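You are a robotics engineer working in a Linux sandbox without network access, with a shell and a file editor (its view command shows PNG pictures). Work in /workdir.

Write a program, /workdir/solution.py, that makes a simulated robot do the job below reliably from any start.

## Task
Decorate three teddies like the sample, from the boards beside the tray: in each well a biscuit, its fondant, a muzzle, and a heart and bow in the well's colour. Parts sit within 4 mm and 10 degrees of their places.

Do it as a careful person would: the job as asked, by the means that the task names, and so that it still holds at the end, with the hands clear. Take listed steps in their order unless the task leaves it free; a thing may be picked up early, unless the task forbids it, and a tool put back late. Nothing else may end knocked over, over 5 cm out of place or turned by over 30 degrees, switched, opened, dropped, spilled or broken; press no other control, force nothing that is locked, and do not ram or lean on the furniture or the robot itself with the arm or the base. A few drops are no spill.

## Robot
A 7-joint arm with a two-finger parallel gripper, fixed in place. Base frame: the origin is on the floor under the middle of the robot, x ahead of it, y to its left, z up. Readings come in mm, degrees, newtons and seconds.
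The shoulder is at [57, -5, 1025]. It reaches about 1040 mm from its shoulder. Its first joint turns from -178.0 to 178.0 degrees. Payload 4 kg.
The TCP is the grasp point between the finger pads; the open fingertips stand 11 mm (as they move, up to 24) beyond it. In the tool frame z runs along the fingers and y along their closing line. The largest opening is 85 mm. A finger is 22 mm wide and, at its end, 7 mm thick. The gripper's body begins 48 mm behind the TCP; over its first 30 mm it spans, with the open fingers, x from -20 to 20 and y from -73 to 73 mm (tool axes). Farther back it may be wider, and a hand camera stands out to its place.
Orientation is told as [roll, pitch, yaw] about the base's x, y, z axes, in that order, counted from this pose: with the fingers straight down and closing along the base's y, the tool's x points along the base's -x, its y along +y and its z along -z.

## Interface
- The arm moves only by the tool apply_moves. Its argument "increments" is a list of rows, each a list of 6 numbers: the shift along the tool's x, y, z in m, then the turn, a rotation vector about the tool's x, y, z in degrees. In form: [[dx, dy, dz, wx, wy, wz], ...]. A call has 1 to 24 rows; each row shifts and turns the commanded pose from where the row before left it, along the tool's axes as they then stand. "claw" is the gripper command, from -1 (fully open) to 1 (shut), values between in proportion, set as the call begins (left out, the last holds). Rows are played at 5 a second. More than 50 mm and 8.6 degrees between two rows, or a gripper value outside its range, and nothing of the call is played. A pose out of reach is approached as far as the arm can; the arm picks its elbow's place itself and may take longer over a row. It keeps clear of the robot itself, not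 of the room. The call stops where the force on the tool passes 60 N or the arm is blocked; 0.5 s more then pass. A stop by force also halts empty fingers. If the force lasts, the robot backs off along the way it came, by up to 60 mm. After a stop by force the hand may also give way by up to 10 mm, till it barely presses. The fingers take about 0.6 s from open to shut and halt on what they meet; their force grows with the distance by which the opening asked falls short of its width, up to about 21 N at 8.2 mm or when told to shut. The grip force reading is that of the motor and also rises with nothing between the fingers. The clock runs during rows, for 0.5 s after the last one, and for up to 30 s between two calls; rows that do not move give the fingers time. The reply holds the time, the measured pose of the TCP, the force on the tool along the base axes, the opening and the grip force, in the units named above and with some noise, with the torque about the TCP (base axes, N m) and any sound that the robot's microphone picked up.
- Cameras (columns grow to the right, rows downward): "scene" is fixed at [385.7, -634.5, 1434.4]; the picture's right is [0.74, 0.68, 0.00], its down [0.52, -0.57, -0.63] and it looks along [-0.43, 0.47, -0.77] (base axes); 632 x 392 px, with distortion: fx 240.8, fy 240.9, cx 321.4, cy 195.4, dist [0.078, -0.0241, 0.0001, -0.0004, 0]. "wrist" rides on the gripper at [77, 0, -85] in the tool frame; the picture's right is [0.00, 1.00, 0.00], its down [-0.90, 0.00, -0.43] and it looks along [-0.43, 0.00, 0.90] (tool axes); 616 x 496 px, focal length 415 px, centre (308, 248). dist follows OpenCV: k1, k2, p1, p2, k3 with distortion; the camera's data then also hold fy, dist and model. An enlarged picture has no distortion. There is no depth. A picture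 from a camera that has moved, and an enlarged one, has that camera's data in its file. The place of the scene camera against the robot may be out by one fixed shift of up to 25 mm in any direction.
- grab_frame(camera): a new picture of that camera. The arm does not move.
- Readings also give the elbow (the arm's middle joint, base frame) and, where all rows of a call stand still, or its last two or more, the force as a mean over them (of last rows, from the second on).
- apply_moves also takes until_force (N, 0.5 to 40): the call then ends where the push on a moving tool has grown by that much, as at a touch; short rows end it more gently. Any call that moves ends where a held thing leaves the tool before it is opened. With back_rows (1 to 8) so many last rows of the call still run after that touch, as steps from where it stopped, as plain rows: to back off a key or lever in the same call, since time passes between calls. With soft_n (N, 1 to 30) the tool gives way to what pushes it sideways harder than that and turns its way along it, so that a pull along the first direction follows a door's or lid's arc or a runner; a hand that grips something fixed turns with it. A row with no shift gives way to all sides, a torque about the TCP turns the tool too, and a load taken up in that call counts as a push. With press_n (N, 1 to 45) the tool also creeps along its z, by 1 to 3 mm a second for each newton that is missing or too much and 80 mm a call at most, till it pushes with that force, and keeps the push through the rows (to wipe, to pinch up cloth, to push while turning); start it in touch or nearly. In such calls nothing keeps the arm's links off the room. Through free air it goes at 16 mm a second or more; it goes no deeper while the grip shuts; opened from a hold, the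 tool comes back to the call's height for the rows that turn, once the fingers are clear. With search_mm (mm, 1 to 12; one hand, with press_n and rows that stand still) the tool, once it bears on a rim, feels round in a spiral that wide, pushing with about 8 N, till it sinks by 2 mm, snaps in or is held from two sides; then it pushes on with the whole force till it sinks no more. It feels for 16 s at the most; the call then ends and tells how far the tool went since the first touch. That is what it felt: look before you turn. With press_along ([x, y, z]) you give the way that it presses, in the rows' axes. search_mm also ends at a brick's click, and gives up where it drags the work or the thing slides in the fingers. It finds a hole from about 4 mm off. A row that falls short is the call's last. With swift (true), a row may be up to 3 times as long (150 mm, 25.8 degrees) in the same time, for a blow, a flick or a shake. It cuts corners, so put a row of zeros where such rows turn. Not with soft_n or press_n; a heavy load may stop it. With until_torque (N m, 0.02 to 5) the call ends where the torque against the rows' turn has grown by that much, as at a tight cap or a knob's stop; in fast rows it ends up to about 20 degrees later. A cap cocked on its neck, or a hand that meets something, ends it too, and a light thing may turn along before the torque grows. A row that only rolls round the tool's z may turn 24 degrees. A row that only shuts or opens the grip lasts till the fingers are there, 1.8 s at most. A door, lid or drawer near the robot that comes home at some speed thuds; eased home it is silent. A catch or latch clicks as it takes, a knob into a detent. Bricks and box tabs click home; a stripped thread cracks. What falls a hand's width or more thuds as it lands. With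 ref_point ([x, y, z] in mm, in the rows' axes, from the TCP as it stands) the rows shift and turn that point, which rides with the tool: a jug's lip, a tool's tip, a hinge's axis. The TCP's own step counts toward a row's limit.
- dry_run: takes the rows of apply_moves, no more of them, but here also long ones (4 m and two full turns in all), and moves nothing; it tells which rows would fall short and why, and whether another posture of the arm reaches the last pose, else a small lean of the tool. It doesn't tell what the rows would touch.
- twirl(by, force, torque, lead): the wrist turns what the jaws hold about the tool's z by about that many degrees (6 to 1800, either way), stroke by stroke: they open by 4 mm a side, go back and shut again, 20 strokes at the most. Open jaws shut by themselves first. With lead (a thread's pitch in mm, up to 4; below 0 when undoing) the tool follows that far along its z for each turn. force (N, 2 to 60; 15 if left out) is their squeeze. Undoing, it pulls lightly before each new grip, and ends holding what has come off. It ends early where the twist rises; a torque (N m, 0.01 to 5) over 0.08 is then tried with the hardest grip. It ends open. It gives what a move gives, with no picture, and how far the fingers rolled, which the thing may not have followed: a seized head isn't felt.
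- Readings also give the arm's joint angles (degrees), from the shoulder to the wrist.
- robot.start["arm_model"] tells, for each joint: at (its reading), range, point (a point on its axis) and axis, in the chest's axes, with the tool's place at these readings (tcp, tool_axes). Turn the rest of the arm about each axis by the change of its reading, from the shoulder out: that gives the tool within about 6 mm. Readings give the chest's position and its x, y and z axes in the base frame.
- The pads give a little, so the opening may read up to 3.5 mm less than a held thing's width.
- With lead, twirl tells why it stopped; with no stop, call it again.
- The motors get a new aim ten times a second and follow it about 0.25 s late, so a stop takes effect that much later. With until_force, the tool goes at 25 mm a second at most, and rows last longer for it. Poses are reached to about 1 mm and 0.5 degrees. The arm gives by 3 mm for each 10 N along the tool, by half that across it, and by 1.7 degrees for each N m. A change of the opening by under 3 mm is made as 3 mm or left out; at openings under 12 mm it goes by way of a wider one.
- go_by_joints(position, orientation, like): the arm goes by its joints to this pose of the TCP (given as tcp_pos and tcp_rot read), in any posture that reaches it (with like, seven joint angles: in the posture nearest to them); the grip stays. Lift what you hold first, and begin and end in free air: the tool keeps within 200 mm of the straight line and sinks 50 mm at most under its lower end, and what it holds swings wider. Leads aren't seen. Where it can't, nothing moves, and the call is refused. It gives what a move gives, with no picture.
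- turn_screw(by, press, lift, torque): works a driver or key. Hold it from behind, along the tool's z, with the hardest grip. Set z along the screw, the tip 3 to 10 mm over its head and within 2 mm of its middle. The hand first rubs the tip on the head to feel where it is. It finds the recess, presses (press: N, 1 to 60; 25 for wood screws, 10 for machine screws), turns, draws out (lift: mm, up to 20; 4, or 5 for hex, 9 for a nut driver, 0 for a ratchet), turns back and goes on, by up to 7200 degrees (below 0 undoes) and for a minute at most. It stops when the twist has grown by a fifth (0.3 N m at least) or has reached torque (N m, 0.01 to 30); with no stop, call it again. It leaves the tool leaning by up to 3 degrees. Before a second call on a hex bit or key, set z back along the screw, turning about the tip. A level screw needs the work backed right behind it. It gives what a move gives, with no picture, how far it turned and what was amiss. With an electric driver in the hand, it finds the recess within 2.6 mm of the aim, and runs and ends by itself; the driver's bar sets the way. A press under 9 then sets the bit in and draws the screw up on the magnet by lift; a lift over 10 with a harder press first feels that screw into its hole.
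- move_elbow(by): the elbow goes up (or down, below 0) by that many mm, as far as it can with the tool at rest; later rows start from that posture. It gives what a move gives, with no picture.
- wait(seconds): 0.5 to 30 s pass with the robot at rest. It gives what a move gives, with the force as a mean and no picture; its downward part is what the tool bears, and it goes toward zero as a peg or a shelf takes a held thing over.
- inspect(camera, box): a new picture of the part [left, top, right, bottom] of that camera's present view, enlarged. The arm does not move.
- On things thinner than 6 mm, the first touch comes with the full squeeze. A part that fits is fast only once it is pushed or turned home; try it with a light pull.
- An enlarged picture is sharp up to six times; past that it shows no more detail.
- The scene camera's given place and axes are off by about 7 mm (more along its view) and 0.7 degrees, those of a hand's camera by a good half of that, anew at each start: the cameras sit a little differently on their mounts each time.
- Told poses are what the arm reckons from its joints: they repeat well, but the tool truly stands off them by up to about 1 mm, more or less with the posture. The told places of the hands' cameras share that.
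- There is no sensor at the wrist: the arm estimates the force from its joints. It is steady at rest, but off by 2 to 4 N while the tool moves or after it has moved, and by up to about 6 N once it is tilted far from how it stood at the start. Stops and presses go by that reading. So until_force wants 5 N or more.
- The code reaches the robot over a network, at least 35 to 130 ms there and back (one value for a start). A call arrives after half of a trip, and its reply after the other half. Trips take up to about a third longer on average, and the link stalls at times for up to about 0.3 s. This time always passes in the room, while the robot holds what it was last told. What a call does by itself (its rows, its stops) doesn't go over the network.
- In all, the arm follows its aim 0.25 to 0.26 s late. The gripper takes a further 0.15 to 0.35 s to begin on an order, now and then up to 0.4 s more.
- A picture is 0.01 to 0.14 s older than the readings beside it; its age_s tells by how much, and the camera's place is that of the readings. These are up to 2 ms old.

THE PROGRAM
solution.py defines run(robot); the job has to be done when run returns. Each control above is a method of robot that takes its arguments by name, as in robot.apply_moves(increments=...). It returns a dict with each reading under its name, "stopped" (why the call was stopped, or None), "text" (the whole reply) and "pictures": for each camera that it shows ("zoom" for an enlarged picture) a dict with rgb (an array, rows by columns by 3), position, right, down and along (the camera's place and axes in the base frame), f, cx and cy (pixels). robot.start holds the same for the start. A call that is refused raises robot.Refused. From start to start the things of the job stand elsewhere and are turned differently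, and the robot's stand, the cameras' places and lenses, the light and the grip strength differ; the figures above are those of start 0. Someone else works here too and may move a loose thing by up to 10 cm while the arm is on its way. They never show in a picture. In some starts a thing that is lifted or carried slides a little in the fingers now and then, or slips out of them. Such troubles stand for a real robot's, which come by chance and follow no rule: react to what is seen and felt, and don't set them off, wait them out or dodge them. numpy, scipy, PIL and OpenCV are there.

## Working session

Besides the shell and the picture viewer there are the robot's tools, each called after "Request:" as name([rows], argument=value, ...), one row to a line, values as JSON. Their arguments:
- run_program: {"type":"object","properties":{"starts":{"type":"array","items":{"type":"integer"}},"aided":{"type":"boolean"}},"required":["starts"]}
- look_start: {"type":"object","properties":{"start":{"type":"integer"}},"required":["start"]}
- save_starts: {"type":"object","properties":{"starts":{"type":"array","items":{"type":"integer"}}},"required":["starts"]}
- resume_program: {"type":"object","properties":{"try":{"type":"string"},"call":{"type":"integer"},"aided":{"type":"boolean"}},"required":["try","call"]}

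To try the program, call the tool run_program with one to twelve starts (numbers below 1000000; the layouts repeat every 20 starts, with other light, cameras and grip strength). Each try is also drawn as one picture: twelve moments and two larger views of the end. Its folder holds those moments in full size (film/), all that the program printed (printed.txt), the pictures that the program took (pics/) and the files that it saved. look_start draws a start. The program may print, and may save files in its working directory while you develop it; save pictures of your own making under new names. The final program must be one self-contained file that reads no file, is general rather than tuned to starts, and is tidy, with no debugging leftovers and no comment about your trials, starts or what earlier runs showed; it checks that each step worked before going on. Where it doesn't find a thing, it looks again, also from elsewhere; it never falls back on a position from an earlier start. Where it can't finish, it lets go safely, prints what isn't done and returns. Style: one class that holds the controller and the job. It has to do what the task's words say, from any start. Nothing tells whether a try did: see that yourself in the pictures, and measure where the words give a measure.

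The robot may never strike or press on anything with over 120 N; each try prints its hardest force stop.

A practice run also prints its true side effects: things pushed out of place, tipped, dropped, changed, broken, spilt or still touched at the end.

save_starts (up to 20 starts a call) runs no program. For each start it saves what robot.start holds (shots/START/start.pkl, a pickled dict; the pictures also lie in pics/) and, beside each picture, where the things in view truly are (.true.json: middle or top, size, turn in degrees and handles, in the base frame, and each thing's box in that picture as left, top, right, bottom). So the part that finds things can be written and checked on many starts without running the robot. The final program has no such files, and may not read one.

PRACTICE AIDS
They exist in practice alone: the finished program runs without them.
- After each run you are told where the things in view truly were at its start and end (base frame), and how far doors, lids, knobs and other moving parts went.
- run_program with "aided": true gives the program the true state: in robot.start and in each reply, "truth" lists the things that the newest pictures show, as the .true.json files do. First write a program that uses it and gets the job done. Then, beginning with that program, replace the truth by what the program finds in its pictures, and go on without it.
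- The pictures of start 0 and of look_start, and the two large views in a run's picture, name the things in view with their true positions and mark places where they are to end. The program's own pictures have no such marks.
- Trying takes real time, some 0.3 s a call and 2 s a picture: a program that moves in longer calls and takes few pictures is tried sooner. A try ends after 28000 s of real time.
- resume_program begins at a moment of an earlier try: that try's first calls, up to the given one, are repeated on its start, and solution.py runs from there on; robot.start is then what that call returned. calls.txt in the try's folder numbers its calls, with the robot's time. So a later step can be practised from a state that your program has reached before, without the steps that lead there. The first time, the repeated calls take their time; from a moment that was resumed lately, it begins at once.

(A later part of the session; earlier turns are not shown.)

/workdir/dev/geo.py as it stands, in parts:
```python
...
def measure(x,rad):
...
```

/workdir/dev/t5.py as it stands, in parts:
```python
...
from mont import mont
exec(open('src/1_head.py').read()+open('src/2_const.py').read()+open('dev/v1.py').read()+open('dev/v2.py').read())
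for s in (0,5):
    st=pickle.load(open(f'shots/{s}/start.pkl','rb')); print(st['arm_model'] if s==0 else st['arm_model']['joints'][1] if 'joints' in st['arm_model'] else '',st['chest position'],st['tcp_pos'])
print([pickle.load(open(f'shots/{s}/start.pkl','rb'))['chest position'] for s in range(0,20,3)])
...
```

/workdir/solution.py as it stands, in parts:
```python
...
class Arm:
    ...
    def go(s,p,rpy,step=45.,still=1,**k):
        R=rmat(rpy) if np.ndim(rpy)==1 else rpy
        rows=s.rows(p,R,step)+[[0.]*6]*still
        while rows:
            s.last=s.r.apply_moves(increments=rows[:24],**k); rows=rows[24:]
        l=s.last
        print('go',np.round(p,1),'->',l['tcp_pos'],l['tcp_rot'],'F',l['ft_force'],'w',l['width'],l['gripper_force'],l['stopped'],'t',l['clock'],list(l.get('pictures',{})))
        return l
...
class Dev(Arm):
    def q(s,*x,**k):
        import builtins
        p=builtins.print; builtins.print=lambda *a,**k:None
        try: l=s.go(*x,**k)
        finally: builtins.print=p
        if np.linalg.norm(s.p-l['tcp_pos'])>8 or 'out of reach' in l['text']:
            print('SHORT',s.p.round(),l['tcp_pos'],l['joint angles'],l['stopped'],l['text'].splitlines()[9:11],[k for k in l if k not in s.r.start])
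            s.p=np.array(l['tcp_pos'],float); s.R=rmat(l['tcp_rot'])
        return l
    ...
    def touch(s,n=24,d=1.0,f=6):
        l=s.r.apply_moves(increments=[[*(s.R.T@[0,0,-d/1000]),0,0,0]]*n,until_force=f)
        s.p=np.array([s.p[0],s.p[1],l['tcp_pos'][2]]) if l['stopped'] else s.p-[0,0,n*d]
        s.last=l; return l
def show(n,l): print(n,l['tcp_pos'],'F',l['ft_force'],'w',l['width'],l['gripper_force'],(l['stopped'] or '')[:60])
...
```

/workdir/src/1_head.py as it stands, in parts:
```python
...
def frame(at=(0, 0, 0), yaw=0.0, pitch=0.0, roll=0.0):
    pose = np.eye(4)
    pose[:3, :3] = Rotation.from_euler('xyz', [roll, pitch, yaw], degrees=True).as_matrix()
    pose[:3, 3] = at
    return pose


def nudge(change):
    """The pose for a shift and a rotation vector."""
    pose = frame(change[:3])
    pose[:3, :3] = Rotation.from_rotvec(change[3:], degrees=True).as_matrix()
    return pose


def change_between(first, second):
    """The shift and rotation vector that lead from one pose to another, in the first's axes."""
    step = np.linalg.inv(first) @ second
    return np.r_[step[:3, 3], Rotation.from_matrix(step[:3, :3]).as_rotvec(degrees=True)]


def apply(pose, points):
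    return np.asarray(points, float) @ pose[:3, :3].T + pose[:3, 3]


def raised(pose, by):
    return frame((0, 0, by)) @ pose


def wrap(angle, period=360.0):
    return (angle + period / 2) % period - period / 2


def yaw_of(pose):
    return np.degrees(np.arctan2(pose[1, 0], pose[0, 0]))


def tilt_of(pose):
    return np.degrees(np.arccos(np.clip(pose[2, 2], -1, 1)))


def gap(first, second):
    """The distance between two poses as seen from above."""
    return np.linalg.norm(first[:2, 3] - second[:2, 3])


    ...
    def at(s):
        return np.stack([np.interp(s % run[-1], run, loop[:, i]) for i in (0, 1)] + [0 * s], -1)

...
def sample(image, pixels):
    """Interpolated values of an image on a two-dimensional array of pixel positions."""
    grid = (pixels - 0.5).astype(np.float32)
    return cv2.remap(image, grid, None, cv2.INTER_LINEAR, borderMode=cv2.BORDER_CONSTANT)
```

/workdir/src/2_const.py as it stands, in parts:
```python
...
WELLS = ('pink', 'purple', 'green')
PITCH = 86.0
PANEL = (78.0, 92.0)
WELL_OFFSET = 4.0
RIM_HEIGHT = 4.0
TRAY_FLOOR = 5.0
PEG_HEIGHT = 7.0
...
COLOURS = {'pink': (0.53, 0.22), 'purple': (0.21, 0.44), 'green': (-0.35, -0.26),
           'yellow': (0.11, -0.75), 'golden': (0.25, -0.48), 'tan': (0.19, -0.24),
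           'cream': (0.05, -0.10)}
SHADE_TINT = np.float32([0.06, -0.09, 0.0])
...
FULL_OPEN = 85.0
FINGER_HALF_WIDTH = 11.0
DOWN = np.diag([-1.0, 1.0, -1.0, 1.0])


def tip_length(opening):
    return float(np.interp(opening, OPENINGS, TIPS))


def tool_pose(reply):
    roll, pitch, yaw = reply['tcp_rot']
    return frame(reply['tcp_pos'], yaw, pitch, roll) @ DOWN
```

View /workdir/pics/a.png

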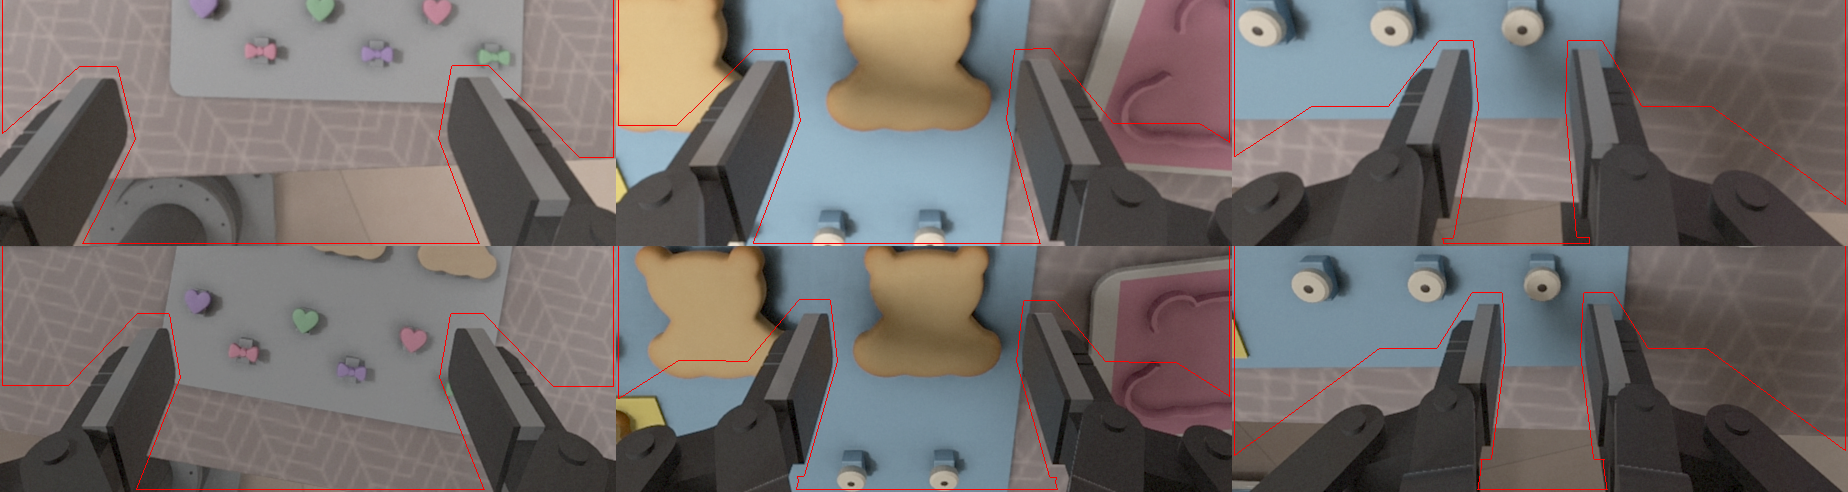

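```bash
cd /workdir; python - <<'E'
s=open('src/2_const.py').read()
s=s.replace('''FINGER_HALF_WIDTH = 11.0
''','''FINGER_HALF_WIDTH = 11.0
CAMERA = (77.0, 0.0, -85.0)
CAMERA_LEAN = 25.5
''')
s=s.replace('''

def tip_length''','''
CARRY_HEIGHT = 28.0
SEATED = (2.2, 5.0)
ALLOWED = (3.5, 9.0)
ATTEMPTS = 7

# Where to look for loose parts, in the tray's frame.
STATIONS = ((-300, -45), (300, -15), (-300, -150), (300, -140), (0, -40), (-300, 60), (300, 90),
            (-440, -70), (440, -50), (-130, -150), (130, -150), (0, 110))


def tip_length''')
open('src/2_const.py','w').write(s)
E
cat > src/3_job.py <<'E'
class TeddyDecorator:
    """The arm's controller, the hand camera's model and the job."""

    def __init__(self, robot):
        self.robot = robot
        self.reading = robot.start
        self.aim = tool_pose(robot.start)
        self.opening = FULL_OPEN
        self.slipped = False
        joints = np.array(robot.start['arm_model']['point'])
        self.shoulder = robot.start['chest position'] + np.r_[joints[0, :2], joints[1, 2]]
        self.arm_length = np.linalg.norm(joints[[3, 5]] - joints[[1, 3]], axis=1).sum()
        self.hand_length = np.linalg.norm(joints[5] - robot.start['arm_model']['tcp'])
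        self.eye = np.eye(4)
        self.white = np.zeros(3, np.float32)
        self.tray = None
        self.layout = {}
        self.stock = {}
        self.done = {}

    # ------------------------------------------------------------------ the job

    def run(self):
        try:
            self._find_tray()
            self._calibrate()
            self._read_sample()
            for _ in range(2):
                for part in PARTS.values():
                    for well in self._well_order(part):
                        if self._is_due(well, part):
                            self._fill(well, part)
                self._inspect()
                if not self._missing():
                    break
        except (RuntimeError, self.robot.Refused) as error:
            print('Cannot go on:', error)
        self._withdraw()
        missing = self._missing()
        print('Not done: ' + ', '.join(missing) if missing else 'All three teddies are decorated.')

    def _missing(self):
        return [f'{name} in the {colour} well' for well, colour in enumerate(WELLS)
                for name in PARTS if (well, name) not in self.done]

    def _is_due(self, well, part):
        below = [other.name for other in PARTS.values() if other.level < part.level]
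        return (well, part.name) not in self.done and all((well, name) in self.done for name in below)

    def _well_order(self, part):
        """Farthest from the board first, so that nothing is carried over finished work."""
        seen = [pose for (name, _), poses in self.stock.items() if name == part.name for pose in poses]
        return sorted(range(len(WELLS)),
                      key=lambda well: -sum(gap(pose, self._place(well, part)) for pose in seen))

    def _place(self, well, part):
        """Where a part belongs; decorations follow half of their fondant's offset."""
        place = self.tray @ frame(((well - 1) * PITCH, WELL_OFFSET, part.level))
        if part.name in self.layout:
            follow = nudge(0.5 * self.done.get((well, 'fondant'), np.zeros(6)))
            place = place @ follow @ self.layout[part.name]
        return place

    def _offset(self, well, part, pose):
        place = self._place(well, part)
        return change_between(place, turned_like(part, pose, yaw_of(place)))

    def _sits(self, well, part, pose, limits):
        offset = self._offset(well, part, pose)
        return np.linalg.norm(offset[:3]) < limits[0] and np.linalg.norm(offset[3:]) < limits[1]

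    def _fill(self, well, part):
        """Brings one part to its place, starting over wherever a check fails."""
        colour = part.colour or WELLS[well]
        found, last_seen, corrections = None, None, 0
        for _ in range(ATTEMPTS):
            found = found or self._find(part, colour, last_seen)
            if found is None:
                return
            if not self._sits(well, part, found.pose, SEATED):
                hold = self._pick(part, found)
                arrived = hold is not None and self._put(well, part, colour, hold)
                last_seen = self.aim
                found = self._check(well, part, colour) if arrived else None
                corrections += found is not None
            if found and self._sits(well, part, found.pose, SEATED if corrections < 3 else ALLOWED):
                self.done[well, part.name] = self._offset(well, part, found.pose)
                return

    def _check(self, well, part, colour):
        return self._measure(part, colour, self._place(well, part), well)

    def _inspect(self):
        """Looks at every teddy once more and reopens the places that are no longer right."""
        for well in range(len(WELLS)):
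            if (well, 'fondant') not in self.done:
                continue
            fondant = PARTS['fondant']
            views = [self._look(stand, FULL_OPEN)
                     for stand in self._stands(fondant, self._place(well, fondant))]
            self._track_tray(views[-1])
            for part in list(PARTS.values())[2:]:
                if (well, part.name) in self.done:
                    colour, place = part.colour or WELLS[well], self._place(well, part)
                    fit = self._fit(views, part, colour, place, FLAT, (4, 2, 1.5))
                    if fit.match < 0.6 or not self._sits(well, part, fit.pose, ALLOWED):
                        del self.done[well, part.name]
                        self.stock.setdefault((part.name, colour), []).append(place)

    def _withdraw(self):
        """Sets down what is still held, opens the hand and takes it clear of the work."""
        if self._holding():
            self._lower(raised(self.aim, -CARRY_HEIGHT - TRAY_FLOOR))
            self._grip(self.reading['width'] + 8)
        if self.tray is not None:
            self._move(raised(self.aim, max(0, self.tray[2, 3] + 200 - self.aim[2, 3])))
        self._grip(FULL_OPEN)

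    # ------------------------------------------------------------------ picking and placing

    def _grip_pose(self, part, pose, depth):
        """The tool's pose for a grip across the part, leaning no more than the reach demands."""
        tips = frame(pose[:3, 3], yaw_of(pose)) @ frame((0, part.grip_y, -depth), -90)
        back = frame((0, 0, -tip_length(part.width)))
        choices = [tips @ frame(pitch=lean) @ DOWN @ back
                   for lean in sorted(range(-30, 31, 2), key=abs)]
        return min(choices, key=lambda tool: self._overreach(raised(tool, 35)))

    def _stands(self, part, pose):
        """Two viewpoints for a part: from straight above, and from just over its grip."""
        over = raised(self._grip_pose(part, pose, 0), 30)
        return over @ frame((-55, 0, -35)), over

    def _pick(self, part, found):
        """Grips and lifts a measured part.  Gives its pose in the hand, or None."""
        wide = part.width + 11
        depth = min(part.depth, -0.5) if found.seated else part.depth
        grip = self._grip_pose(part, found.pose, depth)
        self._move(raised(grip, 12), opening=wide, step=20)
        if self._lower(grip):
            self._settle(raised(self.aim, tip_length(part.width) - tip_length(wide) + 0.4))
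        self._grip(part.width + 4)
        self._grip(part.width - part.squeeze)
        if self.reading['width'] - self.opening < 1.5:
            self._grip(self.opening - 3.1)
        hold = np.linalg.inv(tool_pose(self.reading)) @ found.pose
        self.slipped = False
        if self._holding():
            lift = self.tray[2, 3] + CARRY_HEIGHT - found.pose[2, 3]
            self._move(raised(self.aim, max(lift, 10)), step=10)
            if self._holding():
                return hold
        self._grip(wide)
        self._move(raised(self.aim, 30))
        return None

    def _put(self, well, part, colour, hold):
        """Carries the held part to its well and lets it go there.  Tells whether it arrived."""
        for _ in range(3):
            hover = raised(self._place(well, part), CARRY_HEIGHT - part.level)
            self._move(hover @ np.linalg.inv(hold), step=25, careful=True)
            if not self._holding():
                return False
            view = self._look()
            if self._track_tray(view) < 10:
                break
        fit = self._fit([view], part, colour, view.tool @ hold, FLAT, (4, 2, 1.5))
        if fit.match > 0.6:
            hold = np.linalg.inv(view.tool) @ fit.pose
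        tool = self._place(well, part) @ np.linalg.inv(hold)
        tips = apply(tool, [(x, 0, tip_length(part.width))
                            for x in (-FINGER_HALF_WIDTH, FINGER_HALF_WIDTH)])
        under_fingers = self.tray[2, 3] + max(part.level, RIM_HEIGHT)
        tool = raised(tool, max(0.5, under_fingers + 1.0 - tips[:, 2].min()))
        self._move(raised(tool, 8), step=10, careful=True)
        if self._holding():
            self._lower(tool)
        self._grip(part.width + 9)
        self._move(raised(self.aim, 25), step=15)
        return True

    def _holding(self):
        return not self.slipped and self.reading['width'] - self.opening > 1.0

    # ------------------------------------------------------------------ finding the tray

    def _find_tray(self):
        """Sweeps the hand camera round the robot until it shows the tray."""
        view = self._view(self.robot.start['pictures']['wrist'])
        height = self.aim[2, 3]
        bearings = iter((20, 45, 70, 30, 0, -25, -50, -75))
        while not self._spot_tray(view):
            bearing = next(bearings, None)
            if bearing is None:
                raise RuntimeError('the tray is nowhere to be seen')
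            stand = frame(yaw=bearing) @ frame((560, 0, height), 180, CAMERA_LEAN) @ DOWN
            view = self._look(stand, FULL_OPEN)

    def _calibrate(self):
        """Finds the camera's true mount from views of the tray, and the tray's height by touch."""
        def stand(x, turn, height):
            return self.tray @ frame((x, 0, height), turn - 90) @ DOWN

        for _ in range(3):
            self.eye = np.eye(4)
            self._look_for_tray()
            views = [self._look(stand(*place), FULL_OPEN) for place in (
                (0, -90, 90), (0, 90, 90), (0, 0, 90), (-PITCH, 0, 60), (PITCH, 0, 60))]
            self.tray, match = self._fit_tray(views, self.tray, MOUNT, (16, 12, 8, 5, 3, 2))
            if match < 0.75:
                continue
            floor = self._touch(self.tray @ frame((0, -8, 0), -90) @ DOWN)
            if floor is None:
                continue
            self.eye = np.linalg.inv(views[2].mount) @ raised(views[2].mount @ self.eye,
                                                              floor - self.tray[2, 3])
            self.tray[2, 3] = floor
            self.tray, match = self._fit_tray(views, self.tray, MOUNT, (3, 2, 1.5))
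            if match > 0.75:
                strips = apply(self.tray, [[(x * PITCH / 2, y, 0) for y in range(-40, 41, 4)]
                                           for x in (-1, 1)])
                pixels = [sample(view.colour, self._project(view, strips)) for view in views[:3]]
                self.white = np.median(np.reshape(pixels, (-1, 3)), axis=0)
                return
        raise RuntimeError('the camera cannot be calibrated on the tray')

    def _touch(self, spot):
        """The height of the surface near a spot, felt with the fingertips."""
        self._move(raised(spot, 70), opening=10)
        self._move(raised(spot, tip_length(10) + 18), step=15)
        touched = self._lower(raised(spot, tip_length(10) - 20), step=1)
        height = self.reading['tcp_pos'][2] - tip_length(self.reading['width'])
        self._move(raised(spot, 90), step=20)
        return height if touched else None

    def _look_for_tray(self, level=None):
        """Finds the tray again from above, near where it last was."""
        last = self.tray
        for x, y in ((0, -25), (0, -110), (0, 60), (-110, -25), (110, -25)):
            if self._spot_tray(self._look(self._overhead(apply(last, (x, y, 0)), 280)), level):
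                return
        raise RuntimeError('the tray is lost')

    def _track_tray(self, view):
        """Updates the tray's pose from a close view.  Gives how far it has moved."""
        last = self.tray
        tray, match = self._fit_tray([view], last, TRAY, (3, 1.5))
        if match > 0.7:
            self.tray = tray
        elif not self._spot_tray(view, last[2, 3]):
            self._look_for_tray(last[2, 3])
            return np.inf
        return gap(last, self.tray) + abs(wrap(yaw_of(last) - yaw_of(self.tray)))

    def _spot_tray(self, view, level=None):
        """Searches a view for the row of panels, at any height unless one is given."""
        top = view.mount[2, 3]
        levels = top - np.geomspace(180, 640, 10) if level is None else [level]
        tray = self._match_tray(view, levels, range(0, 360, 12), 6)
        if level is None:
            levels = top - (top - tray[2, 3]) * np.linspace(0.9, 1.1, 7)
        tray = self._match_tray(view, levels, yaw_of(tray) + np.arange(-8, 9, 2), 3)
        tray, match = self._fit_tray([view], tray, TRAY + (2,) * (level is None), (6, 3, 2, 1.5))
        if match > 0.7:
            self.tray = tray
        return match > 0.7

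    def _match_tray(self, view, levels, yaws, step):
        x, y = np.meshgrid(np.arange(-132, 133, step), np.arange(-48, 49, step))
        pattern, mask = np.zeros(x.shape + (2,), np.float32), np.ones(x.shape, np.float32)
        for well, colour in enumerate(WELLS):
            across = abs(x - (well - 1) * PITCH)
            pattern[(across < PANEL[0] / 2) & (abs(y) < PANEL[1] / 2)] = COLOURS[colour]
            mask[(across < 24) & (abs(y - WELL_OFFSET) < 32)] = 0
        matches = []
        for level, yaw in itertools.product(levels, yaws):
            distance = (level - view.mount[2, 3]) / view.mount[2, 2]
            plane = frame(apply(view.mount, (0, 0, distance)), yaw)
            points, colours, clear = self._top_view(view, plane, 0.8 * distance + 100, step)
            faint = 1e-3 * np.sin(points[..., :2])
            tint = np.where(clear[..., None], colours[..., :2], faint).astype(np.float32)
            score = np.nan_to_num(cv2.matchTemplate(tint, pattern, cv2.TM_CCOEFF_NORMED, mask=mask))
            corner = np.unravel_index(score.argmax(), score.shape)
            middle = points[corner[0] + x.shape[0] // 2, corner[1] + x.shape[1] // 2]
            matches.append((score[corner], frame(middle, yaw)))
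        return max(matches, key=lambda match: match[0])[1]

    def _fit_tray(self, views, tray, free, reaches):
        """Fits the panels' edges.  The state is the tray's x, y, z and yaw, the mount's error
        and the edges' bias.  Gives the tray's pose and the share of the edges that agree."""
        points, normals, tints = panel_edges()
        state = np.r_[tray[:3, 3], yaw_of(tray), change_between(np.eye(4), self.eye), 0]
        free = list(free) + [10]
        prior = np.r_[np.zeros(4), np.full(3, 0.02), np.full(3, 0.3), 2]

        def placed(values):
            state[free] = values
            pose = frame(state[:3], state[3])
            return apply(pose, points + state[10] * normals), normals @ pose[:3, :3].T

        def misses(values):
            edge, eye = placed(values), nudge(state[4:10])
            return np.concatenate([self._misses(view, *edge, pixels, eye)[clear & sharp]
                                   for view, (pixels, clear, sharp) in zip(views, edges)]
                                  + [prior * state])

        for reach in reaches:
            edges = [self._edges(view, *placed(state[free]), reach,
                                 lambda colours: (colours[..., :2] * tints[:, None]).sum(-1))
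                     for view in views]
            fit = least_squares(misses, state[free], loss='cauchy', f_scale=reach / 3)
            state[free] = fit.x
            self.eye = nudge(state[4:10])
        visible = sum(clear.sum() for _, clear, _ in edges)
        agree = (abs(fit.fun[:-len(state)]) < 0.8).sum()
        return frame(state[:3], state[3]), agree / max(visible, 45)

    # ------------------------------------------------------------------ finding the parts

    def _read_sample(self):
        """Measures where the sample teddy wears its muzzle, heart and bow."""
        fondant, heart = PARTS['fondant'], PARTS['heart']
        for station in STATIONS * 2:
            self._scan(apply(self.tray, (*station, 0)))
            if station == STATIONS[0]:
                continue
            for guess in self.stock.pop(('heart', 'yellow'), []):
                views = [self._look(stand, FULL_OPEN) for stand in self._stands(heart, guess @ frame((0, 15, 0)))]
                body = self._locate(views, fondant, 'tan', guess, 30)
                if body is None:
                    continue
                level = frame(body.pose[:3, 3], yaw_of(body.pose))
                for part in list(PARTS.values())[2:]:
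                    worn = self._locate(views, part, part.colour or 'yellow', raised(level, fondant.height), 30)
                    if worn:
                        fit = self._fit(views[:1], part, part.colour or 'yellow',
                                        frame((*worn.pose[:2, 3], level[2, 3] + fondant.height), yaw_of(worn.pose)), FLAT)
                        offset = change_between(level, turned_like(part, fit.pose, yaw_of(level)))
                        self.layout[part.name] = nudge(offset * (1, 1, 0, 0, 0, 1))
                if len(self.layout) == 3:
                    return
        raise RuntimeError('the sample cannot be read')

    def _scan(self, point, wanted=None):
        """Looks down on a point and notes the loose parts round it."""
        view = self._look(self._overhead(point, 290), FULL_OPEN)
        around = frame((point[0], point[1], self.tray[2, 3] + PEG_HEIGHT))
        everything = [(part, colour) for part in PARTS.values()
                      for colour in ([part.colour] if part.colour else WELLS)]
        for part, colour in wanted or everything + [(PARTS['heart'], 'yellow')]:
            known = self.stock.setdefault((part.name, colour), [])
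            for pose in self._spot(view, part, colour, around, 230):
                if self._is_loose(view, part, colour, pose) and all(gap(pose, other) > 8 for other in known):
                    known.append(turned_like(part, pose, yaw_of(self.tray)))

    def _is_loose(self, view, part, colour, pose):
        """False for what belongs to the sample on its yellow card or to a finished place."""
        _, colours, _ = self._top_view(view, pose, 30, 2)
        if colour != 'yellow' and likeness(colours, 'yellow').mean() > 0.12:
            return False
        return all(gap(pose, self._place(well, part)) > 7
                   for well, name in self.done if name == part.name)

    def _find(self, part, colour, last_seen):
        """Measures the nearest loose part of a kind, searching ever wider when none is known."""
        wanted = [(part, colour)]
        if last_seen is not None:
            self._scan(last_seen[:3, 3], wanted)
        origin = self.tray if last_seen is None else last_seen
        for count, station in enumerate((None,) + STATIONS):
            if count == 1:
                self._look_for_tray(self.tray[2, 3])
            if station:
                self._scan(apply(self.tray, (*station, 0)), wanted)
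            known = self.stock.setdefault((part.name, colour), [])
            known.sort(key=lambda pose: gap(pose, origin))
            while known:
                found = self._measure(part, colour, known.pop(0))
                if found:
                    known[:] = [pose for pose in known if gap(pose, found.pose) > 8]
                    return found
        return None

    def _measure(self, part, colour, guess, well=None):
        """Measures a part from two sides: on its peg, or in a well if one is named."""
        opening = part.width + 20
        for _ in range(4):
            above = self._look(self._stands(part, guess)[0], opening)
            if well is not None and self._track_tray(above) > 10:
                guess = self._place(well, part)
                continue
            poses = [pose for pose in self._spot(above, part, colour, guess, 110 if well is None else 30)
                     if self._is_loose(above, part, colour, pose)]
            if not poses:
                return None
            seen = turned_like(part, min(poses, key=lambda pose: gap(pose, guess)), yaw_of(self.tray))
            moved = gap(seen, guess) > 15 or abs(wrap(yaw_of(seen) - yaw_of(guess))) > 25
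            guess = seen
            if moved:
                continue
            views = [above, self._look(self._stands(part, guess)[1], opening)]
            found = self._locate(views, part, colour, guess, 15)
            if found is None:
                continue
            if found.dots < len(part.dots):
                return None
            level = self.tray[2, 3] + (PEG_HEIGHT if well is None else part.level)
            expected = abs(found.pose[2, 3] - level) < 2.2 and tilt_of(found.pose) == 0
            if expected:
                pose = frame((*found.pose[:2, 3], level), yaw_of(found.pose))
                found = self._fit(views, part, colour, pose, FLAT, (1.5,))
            found.pose = turned_like(part, found.pose, yaw_of(self.tray))
            found.seated = expected and well is not None
            return found
        return None

    def _locate(self, views, part, colour, guess, radius):
        """The full pose of the part that two views show near a guess, or None."""
        rays = []
        for view in views:
            poses = self._spot(view, part, colour, guess, radius)
            if not poses:
                return None
            pose = min(poses, key=lambda other: gap(other, guess))
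            origin = (view.mount @ self.eye)[:3, 3]
            rays.append((origin, apply(pose, (0, 0, part.walls[1])) - origin))
        (first, out), (second, back) = rays
        runs = np.linalg.lstsq(np.c_[out, -back], second - first, rcond=None)[0]
        top = (first + runs[0] * out + second + runs[1] * back) / 2
        pose = frame(top - (0, 0, part.walls[1]), yaw_of(pose))
        level = self._fit(views, part, colour, pose, FLAT + (2,))
        leaning = self._fit(views, part, colour, level.pose, range(6))
        sag = np.sin(np.radians(tilt_of(leaning.pose))) * part.radius
        best = leaning if sag > 1.8 else level
        on_table = abs(best.pose[2, 3] - self.tray[2, 3] - 5) < 20
        return best if best.match > 0.65 and on_table else None

    def _spot(self, view, part, colour, around, radius):
        """Rough poses of the things in a view that have the part's outline and colour."""
        step, turn = (1.0, 6) if part.radius > 20 else (0.6, 10)
        plane = frame(around[:3, 3] + (0, 0, part.walls[1]))
        points, colours, clear = self._top_view(view, plane, radius + part.radius + 3, step)
        alike = (clear * likeness(colours, colour)).astype(np.float32)
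        half = int(part.radius / step) + 2
        rows, columns = np.nonzero(cv2.blur(alike, (half, half))[half:-half, half:-half] > 0.4)
        if not len(rows):
            return []
        crop = np.s_[rows.min():rows.max() + 2 * half + 1, columns.min():columns.max() + 2 * half + 1]
        points, alike, grain = points[crop], alike[crop], edge_field(colours[crop], clear[crop], step)
        yaws = np.arange(0, part.period or 1, turn)
        scores = [cv2.matchTemplate(alike, body, cv2.TM_CCORR) * cv2.matchTemplate(grain, rim, cv2.TM_CCORR)
                  for body, rim in (stencils(part, yaw, step, half) for yaw in yaws)]
        best, which = np.max(scores, axis=0), np.argmax(scores, axis=0)
        poses = []
        while best.max() > 0.5 and len(poses) < 8:
            row, column = np.unravel_index(best.argmax(), best.shape)
            x, y, _ = points[row + half, column + half]
            poses.append(frame((x, y, around[2, 3]), yaws[which[row, column]]))
            cv2.circle(best, (int(column), int(row)), int(part.radius / step), 0, -1)
        return poses

    def _fit(self, views, part, colour, pose, free, reaches=(3, 2, 1.5)):
        """Fits a part's silhouette and dark dots in the views, changing only the free axes."""
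        free = [axis for axis in free if axis != 5 or part.period] + [6]
        change = np.zeros(7)

        def misses(values):
            change[free] = values
            moved = pose @ nudge(change[:6])
            terms = [self._misses(view, apply(moved, rim + change[6] * part.normals),
                                  part.normals @ moved[:3, :3].T, pixels)[clear & sharp]
                     for view, rim, pixels, clear, sharp in edges]
            for view, dot, pixel in dots:
                point = apply(moved, dot)
                scale = np.linalg.norm(point - view.mount[:3, 3]) / view.focal
                terms += [(self._project(view, point) - pixel) * scale] * 12
            return np.concatenate(terms + [0.02 * values, values[-1:]])

        for reach in reaches:
            edges = [(view, *self._part_edges(view, part, colour, pose, reach)) for view in views]
            dots = [(view, dot, self._dot(view, pose @ frame(dot), reach))
                    for view in views for dot in part.dots]
            dots = [dot for dot in dots if dot[2] is not None]
            fit = least_squares(misses, np.zeros(len(free)), loss='cauchy', f_scale=reach / 4)
            change[free] = fit.x
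            pose = pose @ nudge(change[:6])
        visible = sum(clear.sum() for *_, clear, _ in edges)
        used = sum((clear & sharp).sum() for *_, clear, sharp in edges)
        agree = (abs(fit.fun[:used]) < 0.8).sum()
        return SimpleNamespace(pose=pose, dots=len(dots),
                               match=agree / max(visible, 0.4 * len(views) * len(part.points)))

    def _part_edges(self, view, part, colour, pose, reach):
        """The outline as the camera sees it past the part's walls, and the edges found near it."""
        camera = apply(np.linalg.inv(pose), (view.mount @ self.eye)[:3, 3])
        facing = ((camera - part.points) * part.normals).sum(1) > 0
        rim = part.points + np.where(facing, *part.walls)[:, None] * (0, 0, 1)
        face = apply(pose, part.points - 2 * part.normals + (0, 0, part.height))
        colours, clear = self._colours(view, face[None])
        inside = colours[clear & (likeness(colours, colour) > 0.3)]
        own = np.median(inside, axis=0) if len(inside) else np.r_[COLOURS[colour], -0.5]

        def closeness(samples):
            return -np.minimum(np.linalg.norm((samples - own) * (1, 1, 0.08), axis=-1), 0.4)

        return (rim, *self._edges(view, apply(pose, rim), part.normals @ pose[:3, :3].T, reach, closeness))

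    def _dot(self, view, place, reach):
        """The pixel of a small dark dot (an eye or a nose) near a place, or None."""
        points, colours, clear = self._top_view(view, place, reach + 4, 0.25)
        light = np.ascontiguousarray(colours[..., 2])
        disc = cv2.getStructuringElement(cv2.MORPH_ELLIPSE, (23, 23))
        dark = cv2.GaussianBlur(cv2.morphologyEx(light, cv2.MORPH_BLACKHAT, disc) * clear, (0, 0), 2.5)
        near = np.linalg.norm(points - place[:3, 3], axis=-1) < reach
        peak = np.unravel_index((dark * near).argmax(), dark.shape)
        if dark[peak] < 0.25:
            return None
        close = np.linalg.norm(points - points[peak], axis=-1) < 2.5
        weight = np.maximum(dark - 0.5 * dark[peak], 0) * close
        return self._project(view, np.tensordot(weight, points, 2) / weight.sum())

    # ------------------------------------------------------------------ the hand camera

    def _overhead(self, point, height):
        """The tool's pose that puts the camera straight above a point."""
        camera = frame((point[0], point[1], self.tray[2, 3] + height), yaw_of(self.tray) - 90, CAMERA_LEAN)
        return camera @ DOWN @ frame(np.negative(CAMERA))

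    def _look(self, stand=None, opening=None):
        if stand is not None:
            self._move(stand, opening=opening)
        return self._view(self.robot.grab_frame(camera='wrist')['pictures']['wrist'])

    def _view(self, picture):
        """A picture as log colours, with its camera and a mask of what the fingers leave clear."""
        mount = frame(picture['position'])
        axes = np.transpose([picture['right'], picture['down'], picture['along']])
        mount[:3, :3] = Rotation.from_matrix(axes).as_matrix()
        logs = np.log(cv2.GaussianBlur(picture['rgb'].astype(np.float32), (0, 0), 0.8) + 4)
        red, green, blue = np.moveaxis(logs, -1, 0)
        view = SimpleNamespace(mount=mount, focal=picture['f'], centre=(picture['cx'], picture['cy']),
                               colour=np.dstack([red - green, blue - green, logs.mean(-1)]),
                               tool=tool_pose(self.reading), clear=np.zeros_like(red))
        view.clear[2:-2, 2:-2] = 1
        tip = (0, self.reading['width'] / 2, tip_length(self.reading['width']))
        for side, corners in itertools.product((-1, 1), (FINGER, LINKAGE)):
            pixels = self._project(view, apply(view.tool, np.add(corners, tip) * (1, side, 1)))
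            cv2.fillConvexPoly(view.clear, cv2.convexHull(pixels.astype(np.int32)), 0)
        return view

    def _project(self, view, points, eye=None):
        camera = view.mount @ (self.eye if eye is None else eye)
        local = (points - camera[:3, 3]) @ camera[:3, :3]
        return local[..., :2] / np.maximum(local[..., 2:], 1) * view.focal + view.centre

    def _colours(self, view, points):
        """The colours at a grid of points, without the warm tint of shade, and where they show."""
        pixels = self._project(view, points)
        colours = sample(view.colour, pixels) - self.white
        shade = np.clip(-0.5 - colours[..., 2:], 0, 1.2)
        return colours - shade * SHADE_TINT, sample(view.clear, pixels) > 0.99

    def _top_view(self, view, plane, radius, step):
        ticks = np.arange(-radius, radius + step / 2, step)
        points = apply(plane, np.dstack([*np.meshgrid(ticks, ticks), np.zeros((len(ticks),) * 2)]))
        return (points, *self._colours(view, points))

    def _edges(self, view, points, normals, reach, measure):
        """Along each normal, the pixel where a measure of the colour falls most steeply."""
        steps = np.linspace(-reach, reach, 41)
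        colours, clear = self._colours(view, points[:, None] + steps[:, None] * normals[:, None])
        fall = -np.gradient(measure(colours), steps, axis=1)
        best = (fall * (1 - 0.4 * (steps / reach) ** 2)).argmax(1)
        peak = fall[np.arange(len(best)), best]
        weight = np.maximum(fall - 0.5 * peak[:, None], 0) * (abs(steps - steps[best, None]) < 1.2)
        offset = weight @ steps / (weight.sum(1) + 1e-9)
        return self._project(view, points + offset[:, None] * normals), clear.all(1), peak > 0.022

    def _misses(self, view, points, normals, pixels, eye=None):
        """How far the found edge pixels lie across the outline, in mm."""
        here = self._project(view, points, eye)
        along = self._project(view, points + np.cross((0, 0, 1), normals), eye) - here
        miss = pixels - here
        return (miss[:, 0] * along[:, 1] - miss[:, 1] * along[:, 0]) / (along ** 2).sum(1)

    # ------------------------------------------------------------------ the arm

    def _overreach(self, tool):
        wrist = apply(tool, (0, 0, -self.hand_length))
        return max(0.0, np.linalg.norm(wrist - self.shoulder) - self.arm_length + 18)

    def _rows(self, goal, step, ease):
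        """Rows along a straight line, turning the way round that the last joint allows."""
        def angles(tool):
            roll, pitch, yaw = Rotation.from_matrix((tool @ DOWN)[:3, :3]).as_euler('xyz', degrees=True)
            x, y, _ = tool[:3, 3] - self.shoulder
            return np.array([yaw, pitch, roll]), wrap(180 + yaw - np.degrees(np.arctan2(y, x)))

        (start, twist), (end, end_twist) = angles(self.aim), angles(goal)
        joint = self.reading['joint angles'][-1]
        turn = end_twist - joint - wrap(twist - joint)
        end[0] = start[0] + turn + wrap(end[0] - start[0] - turn)
        shift = goal[:3, 3] - self.aim[:3, 3]
        size = max(np.linalg.norm(shift) / step, np.linalg.norm(end - start) / 7.5)
        shares = np.linspace(0, 1, int(size * (1.6 if ease else 1)) + 2)
        if ease:
            shares = (1 - np.cos(np.pi * shares)) / 2
        poses = [frame(self.aim[:3, 3] + share * shift, *(start + share * (end - start)))
                 @ DOWN for share in shares]
        return [change_between(*pair) for pair in itertools.pairwise(poses)]

    def _play(self, rows, opening=None, **options):
        """Plays rows and keeps track of the commanded pose.  Tells whether all of them ran."""
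        if opening is not None:
            self.opening = float(np.clip(opening, 0, FULL_OPEN))
            options['claw'] = 1 - 2 * self.opening / FULL_OPEN
        for first in range(0, len(rows), 24):
            batch = rows[first:first + 24]
            self.reading = self.robot.apply_moves(
                increments=[(row / (1000, 1000, 1000, 1, 1, 1)).tolist() for row in batch], **options)
            measured = tool_pose(self.reading)
            if self.reading['stopped'] or 'out of reach' in self.reading['text']:
                self.slipped |= 'left the tool' in (self.reading['stopped'] or '')
                self.aim = measured
                return False
            for row in batch:
                self.aim = self.aim @ nudge(row)
            self.aim = measured @ nudge(np.clip(change_between(measured, self.aim), -SLACK, SLACK))
        return True

    def _move(self, goal, opening=None, step=45.0, careful=False):
        """Goes to a pose.  A careful move starts and ends softly and is given up after a slip."""
        for _ in range(2):
            if self._play(self._rows(goal, step, careful) + STILL * 2, opening):
                return
            if careful and self.slipped:
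                return

    def _settle(self, goal):
        """Works off the last fraction of a millimetre."""
        for _ in range(3):
            error = goal[:3, 3] - self.reading['tcp_pos']
            if abs(error[2]) < 0.35 and abs(error).max() < 0.7:
                return
            self._play([change_between(self.aim, frame(0.8 * error) @ self.aim)])

    def _lower(self, goal, step=2.0):
        """Goes down slowly to a pose.  Tells whether the hand met something on the way."""
        if self._play(self._rows(goal, step, False), until_force=6):
            self._settle(goal)
            return False
        return True

    def _grip(self, opening):
        self._play(STILL * 4, opening)


def run(robot):
    TeddyDecorator(robot).run()
E
python - <<'E'
s=open('src/2_const.py').read()
s=s.replace('''DOWN = np.diag''','''FINGER = [(x, y, z) for x in (-12, 12) for y, z in ((-0.7, 1), (8.5, 1), (-0.7, -40), (16, -40))]
LINKAGE = [(x, y, z) for x in (-19, 19) for y, z in ((3, -42), (24, -42), (3, -75), (45, -75))]
STILL = [np.zeros(6)]
SLACK = np.array([0.6, 0.6, 0.6, 0.25, 0.25, 0.25])
DOWN = np.diag''')
s=s.replace('''
# Where to look''','''
# The axes that a fit may change: a part lying flat, the tray, the tray and the camera's mount.
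FLAT = (0, 1, 5)
TRAY = (0, 1, 3)
MOUNT = TRAY + (4, 5, 6, 7, 8, 9)

# Where to look''')
s+='''def turned_like(part, pose, yaw):
    """Of the poses in which a symmetrical part looks the same, the one nearest to a yaw."""
    off = wrap(yaw - yaw_of(pose))
    return pose @ frame(yaw=off - wrap(off, part.period) if part.period else off)


def likeness(colours, name):
    return np.exp(-(np.linalg.norm(colours[..., :2] - COLOURS[name], axis=-1) / 0.14) ** 4)


def panel_edges():
    """Points on the panels' edges in the tray's frame, their normals and their panel's hue."""
    points, normals, hues = [], [], []
    for well, colour in enumerate(WELLS):
        for normal in np.array([(1, 0, 0), (-1, 0, 0), (0, 1, 0), (0, -1, 0)], float):
            for run in np.linspace(-0.85, 0.85, 15):
                side = (normal + run * np.cross((0, 0, 1), normal)) * (*PANEL, 0) / 2
                points.append(side + ((well - 1) * PITCH, 0, 0))
                normals.append(normal)
                hues.append(np.divide(COLOURS[colour], np.linalg.norm(COLOURS[colour])))
    return np.array(points), np.array(normals), np.array(hues)


def edge_field(colours, clear, step):
    """The direction of the edges in a top view, as doubled angles of up to unit length."""
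    smooth = cv2.GaussianBlur(colours * np.float32([1, 1, 0.4]), (0, 0), 1.2)
    dy, dx = np.gradient(smooth, step, axis=(0, 1))
    weight = cv2.erode(clear.astype(np.uint8), np.ones((5, 5))) / ((dx ** 2 + dy ** 2).sum(-1) + 6e-4)
    field = np.dstack([(dx ** 2 - dy ** 2).sum(-1), (2 * dx * dy).sum(-1)])
    return (field * weight[..., None]).astype(np.float32)


def stencils(part, yaw, step, half):
    """The turned part's body and the edge field of its outline, for matching in a top view."""
    def cells(points):
        return np.round(apply(frame(yaw=yaw), points)[:, :2] / step + half).astype(np.int32)

    body = cv2.fillPoly(np.zeros((2 * half + 1,) * 2, np.float32), [cells(part.points - part.normals)], 1)
    x, y, _ = apply(frame(yaw=yaw), part.normals).T
    rim = np.zeros(body.shape + (2,), np.float32)
    np.add.at(rim, tuple(cells(part.points).T[::-1]), np.c_[x ** 2 - y ** 2, 2 * x * y] / len(x))
    return body / body.sum(), rim


'''
open('src/2_const.py','w').write(s)
E
cat > dev/log.py <<'E'


# ---------------- development logging
import pickle, time, traceback
np.set_printoptions(suppress=True, precision=1, linewidth=200)
TN={'biscuit':'bare teddy biscuit','fondant':'fondant teddy cover','heart':'tummy heart','bow':'sugar bow','muzzle':'sugar muzzle'}
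def ps(T): return '(%.1f %.1f %.1f y%.1f t%.1f)'%(*T[:3,3],yaw_of(T),tilt_of(T))
class Logged(TeddyDecorator):
    def __init__(s,robot):
        super().__init__(robot); s.lines=[]; s.truth=robot.start.get('truth',[]); s.pics=[]; s.ncall=0; s.notes=[]; s.tag=''
    def log(s,*a): s.lines.append('%5.0f c%d p%d '%(s.reading['clock'],s.ncall,len(s.pics))+' '.join(str(x) for x in a))
    def note(s,*a): s.log('!!',*a); s.notes.append(s.lines[-1])
    def tr(s,name,T):
        c=[t for t in s.truth if t['name']==TN.get(name,name)]
        if not c: return ''
        t=min(c,key=lambda t:np.linalg.norm(np.array(t['centre'][:2])-T[:2,3]))
        return 'true(%d %d z%d-%d y%d t%d %s)'%(*t['centre'][:2],*t['foot_top_z'],t['yaw'],t['tilt'],'x'.join('%d'%x for x in t['size']))
    def _play(s,rows,opening=None,**o):
        ok=super()._play(rows,opening,**o); s.ncall+=(len(rows)+23)//24 if ok else 1; r=s.reading; s.truth=r.get('truth',s.truth)
        if not ok: (s.log if 'until_force' in o and not s.slipped else s.note)('stop',r['tcp_pos'],r['ft_force'],r['width'],(r['stopped'] or 'reach')[:70],r['joint angles'][-1])
        snd=[l for l in r['text'].splitlines() if 'sound' in l.lower() or 'heard' in l.lower()]
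        if snd: s.note(snd)
        return ok
    def _look(s,stand=None,opening=None):
        if stand is not None: s._move(stand,opening=opening)
        g=s.robot.grab_frame(camera='wrist'); s.ncall+=1; s.truth=g.get('truth',s.truth); p=g['pictures']['wrist']
        s.pics.append(dict(tag=s.tag,pic={**p,'rgb':cv2.imencode('.png',p['rgb'],[cv2.IMWRITE_PNG_COMPRESSION,1])[1]},reading={k:v for k,v in s.reading.items() if k in('tcp_pos','tcp_rot','width','joint angles','clock')},truth=s.truth,eye=s.eye,white=s.white,tray=s.tray))
        return s._view(p)
    def _calibrate(s):
        s.tag='cal'; super()._calibrate(); s.log('cal',change_between(np.eye(4),s.eye).round(2).tolist(),ps(s.tray),s.tr('teddy tray',s.tray),s.white)
    def _fit_tray(s,views,tray,free,reaches):
        T,m=super()._fit_tray(views,tray,free,reaches)
        if len(views)>1 or m<0.85 or gap(T,tray)>1: s.log('  trayfit',len(views),ps(T),'m %.2f'%m)
        return T,m
    def _read_sample(s):
        s.tag='sample'; super()._read_sample(); s.log('layout',{k:ps(v) for k,v in s.layout.items()},{k:len(v) for k,v in s.stock.items()})
    def _scan(s,point,wanted=None):
        super()._scan(point,wanted)
        if wanted: s.note('scan',np.round(point),{k:[ps(p) for p in v] for k,v in s.stock.items() if k==(wanted[0][0].name,wanted[0][1])})
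    def _locate(s,views,part,colour,guess,radius):
        f=super()._locate(views,part,colour,guess,radius)
        s.log('  locate',part.name,f and '%s m %.2f dots %d'%(ps(f.pose),f.match,f.dots)); return f
    def _measure(s,part,colour,guess,well=None):
        s.tag=f'{part.name} {colour} '+('find' if well is None else 'check'); n=len(s.pics); f=super()._measure(part,colour,guess,well)
        (s.log if f and len(s.pics)==n+2 else s.note)(' measure',part.name,colour,well,f and '%s m %.2f'%(ps(f.pose),f.match),s.tr(part.name,f.pose if f else guess),s._offset(well,part,f.pose) if f and well is not None else '')
        return f
    def _grip(s,o):
        super()._grip(o); r=s.reading
        if r['gripper_force']>1 or r['width']-s.opening>.8: s.log('  grip ask %.1f w %.1f F %.1f'%(o,r['width'],r['gripper_force']),r['tcp_pos'],r['tcp_rot'])
    def _pick(s,part,found):
        h=super()._pick(part,found); r=s.reading
        (s.log if h is not None else s.note)(' pick',part.name,h is not None,'lean %.0f w %.1f F %.1f'%(tilt_of(s.aim@DOWN),r['width'],r['gripper_force']),s.tr(part.name,s.aim)); return h
    def _fit(s,views,part,colour,pose,free,reaches=(3,2,1.5)):
        f=super()._fit(views,part,colour,pose,free,reaches)
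        if reaches[0]==4:
            d=change_between(pose,f.pose); (s.log if f.match>.6 and abs(d[:2]).max()<2 and abs(d[5])<5 else s.note)('  held' if len(views)==1 else '  inspect',part.name,d[[0,1,5]],'m %.2f dots %d'%(f.match,f.dots),ps(f.pose),s.tr(part.name,f.pose),'w',s.reading['width'],s.reading['gripper_force'])
        return f
    def _put(s,well,part,colour,hold):
        s.tag=f'{part.name} {colour} hover'; ok=super()._put(well,part,colour,hold)
        if not ok: s.note(' put failed',part.name,s.reading['tcp_pos'],s.tr(part.name,s.aim))
        return ok
    def _fill(s,well,part):
        s.log('FILL',well,part.name); super()._fill(well,part)
        if (well,part.name) not in s.done: s.note('fill failed',well,part.name)
    def _inspect(s): s.tag='inspect'; super()._inspect()
    def score(s):
        g=s.robot.grab_frame(camera='wrist') if not s.truth else None
        s._look(s._overhead(s.tray[:3,3],290),85); T=s.truth
        tr=[t for t in T if t['name']=='teddy tray']
        if not tr: return
        I=np.linalg.inv(frame([*tr[0]['centre'][:2],755],tr[0]['yaw'])); out=[]
        for k,y in dict(biscuit=0,fondant=0,muzzle=7,heart=-15.5,bow=22.5).items():
            for w in range(3):
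                c=[(apply(I,[*t['centre'][:2],t['foot_top_z'][0]])-((w-1)*86,4+y,PARTS[k].level),t) for t in T if t['name']==TN[k]]
                if not c: out.append(f'{k[:3]}{w} unseen'); continue
                d,t=min(c,key=lambda x:np.linalg.norm(x[0]))
                out.append('%s%d %.1f/%d/%d'%(k[:3],w,np.linalg.norm(d),wrap(t['yaw']-tr[0]['yaw'],PARTS[k].period) if PARTS[k].period else 0,t['tilt']))
        print(' '.join(out))
def run(robot):
    j=Logged(robot); t0=time.process_time()
    try:
        j.run()
        if 'truth' in robot.start: j.score()
    except Exception: print(traceback.format_exc()[-900:])
    open('log.txt','w').write('\n'.join(j.lines)+'\n'); pickle.dump(j.pics,open('pics.pkl','wb'))
    print('cpu %.0f pics %d notes %d'%(time.process_time()-t0,len(j.pics),len(j.notes)))
    print('\n'.join(n[:170] for n in j.notes[:4]))
E
cat > mk.sh <<'E'
#!/bin/sh
cat src/1_head.py src/2_const.py src/3_job.py > clean.py
if [ "$1" = clean ]; then cp clean.py solution.py; else cat clean.py dev/log.py $1 > solution.py; fi
python -c "import solution"
E
chmod +x mk.sh; ./mk.sh; df -h /workdir | tail -1
```

```text
/dev/vda        252G  2.0G   80G   3% /
```

Request:
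run_program(starts=[5], aided=true)

```text
start 5: the program ran to its end; ended at 842 s after 640 calls; force stops 0; side effects: none; picture: runs/013_start5/film.png
truly, at the start (base frame, mm): teddy tray middle [536.0, 328.0, 754.0], turned -48.0 degrees; bare teddy biscuit middle [299.0, 609.0, 765.0], turned -49.0 degrees; fondant teddy cover middle [700.0, 189.0, 764.0], turned -37.0 degrees; sugar muzzle middle [279.0, 484.0, 764.0], turned -49.0 degrees; tummy heart middle [764.0, 38.0, 764.0], turned -37.0 degrees; sugar bow middle [650.0, 86.0, 765.0], turned -37.0 degrees; bare teddy biscuit middle [353.0, 547.0, 765.0], turned -49.0 degrees; fondant teddy cover middle [766.0, 140.0, 764.0], turned -37.0 degrees; sugar muzzle middle [308.0, 450.0, 764.0], turned -49.0 degrees; tummy heart middle [636.0, 134.0, 764.0], turned -37.0 degrees; sugar bow middle [714.0, 38.0, 765.0], turned -37.0 degrees; bare teddy biscuit middle [406.0, 485.0, 765.0], turned -49.0 degrees; fondant teddy cover middle [831.0, 90.0, 764.0], turned -37.0 degrees; sugar muzzle middle [338.0, 416.0, 764.0], turned -49.0 degrees; tummy heart middle [700.0, 86.0, 764.0], turned -37.0 degrees; sugar bow middle [778.0, -10.0, 764.0], turned -37.0 degrees
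truly, at the end (base frame, mm): teddy tray middle [525.0, 329.0, 754.0], turned -45.0 degrees; bare teddy biscuit middle [468.0, 392.0, 758.0], turned -45.0 degrees; fondant teddy cover middle [627.0, 223.0, 757.0], turned -30.0 degrees; sugar muzzle middle [279.0, 484.0, 764.0], turned -49.0 degrees; bare teddy biscuit middle [528.0, 332.0, 758.0], turned -45.0 degrees; fondant teddy cover middle [528.0, 331.0, 763.0], turned -48.0 degrees; sugar muzzle middle [532.0, 336.0, 767.0], turned -55.0 degrees; tummy heart middle [516.0, 321.0, 767.0], turned -48.0 degrees; sugar bow middle [545.0, 347.0, 767.0], turned -47.0 degrees; bare teddy biscuit middle [589.0, 270.0, 758.0], turned -44.0 degrees; fondant teddy cover middle [589.0, 270.0, 763.0], turned -45.0 degrees; sugar muzzle middle [593.0, 274.0, 767.0], turned -50.0 degrees; tummy heart middle [577.0, 259.0, 767.0], turned -48.0 degrees; sugar bow middle [605.0, 286.0, 767.0], turned -46.0 degrees; rolling pin middle [749.0, 381.0, 763.0], turned 170.0 degrees; drying board middle [705.0, 121.0, 756.0], turned -34.0 degrees
truly, parts that move: pink gift box lid turns from 0 (shut) to 125 (open) degrees: -0 at the start, -0 to -0 on the way, -0 at the end; kitchen scale tare button slides from 0 (shut) to 2 (open) mm: -0 at the start, -0 to -0 on the way, -0 at the end
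Not done: fondant in the pink well, muzzle in the pink well, heart in the pink well, bow in the pink well
bis0 1.2/0/0 bis1 0.2/0/0 bis2 1.1/1/0 fon0 86.7/-3/0 fon1 0.8/-3/0 fon2 1.1/0/0 muz0 86.0/0/0 muz1 1.1/0/0 muz2 2.1/0/0 hea0 85.3/-3/0 hea1 0.9/-3/0 hea2 1.3/-3/0 bow0 87.4/-2/0 bow1 1.5/-2/0 bow2 1.0/-1/0
cpu 49 pics 148 notes 61
   76 c39 p13 !!   held biscuit [-0.6  4.1  0.1] m 0.89 dots 0 (597.2 268.4 782.7 y-48.3 t0.1) true(598 268 z781-790 y-49 t3 60x60x6) w 41.4 12.4
  158 c99 p27 !! stop [705.6, 198.8, 803.0] [0.9, 0.3, -2.2] 37.7 stopped in row 5: the held thing left the tool; the commanded pose is  30.7
  162 c102 p27 !!  pick fondant False lean 0 w 51.4 F 0.1 true(700 190 z762-766 y-35 t0 58x58x4)
  163 c104 p28 !! scan [706. 198. 833.] {('fondant', 'tan'): ['(763.2 140.2 761.7 y-36.0 t0.0)', '(828.2 90.2 761.7 y-36.0 t0.0)', '(696.5 190.4 761.7 y-36.0 t0.0)']}
```

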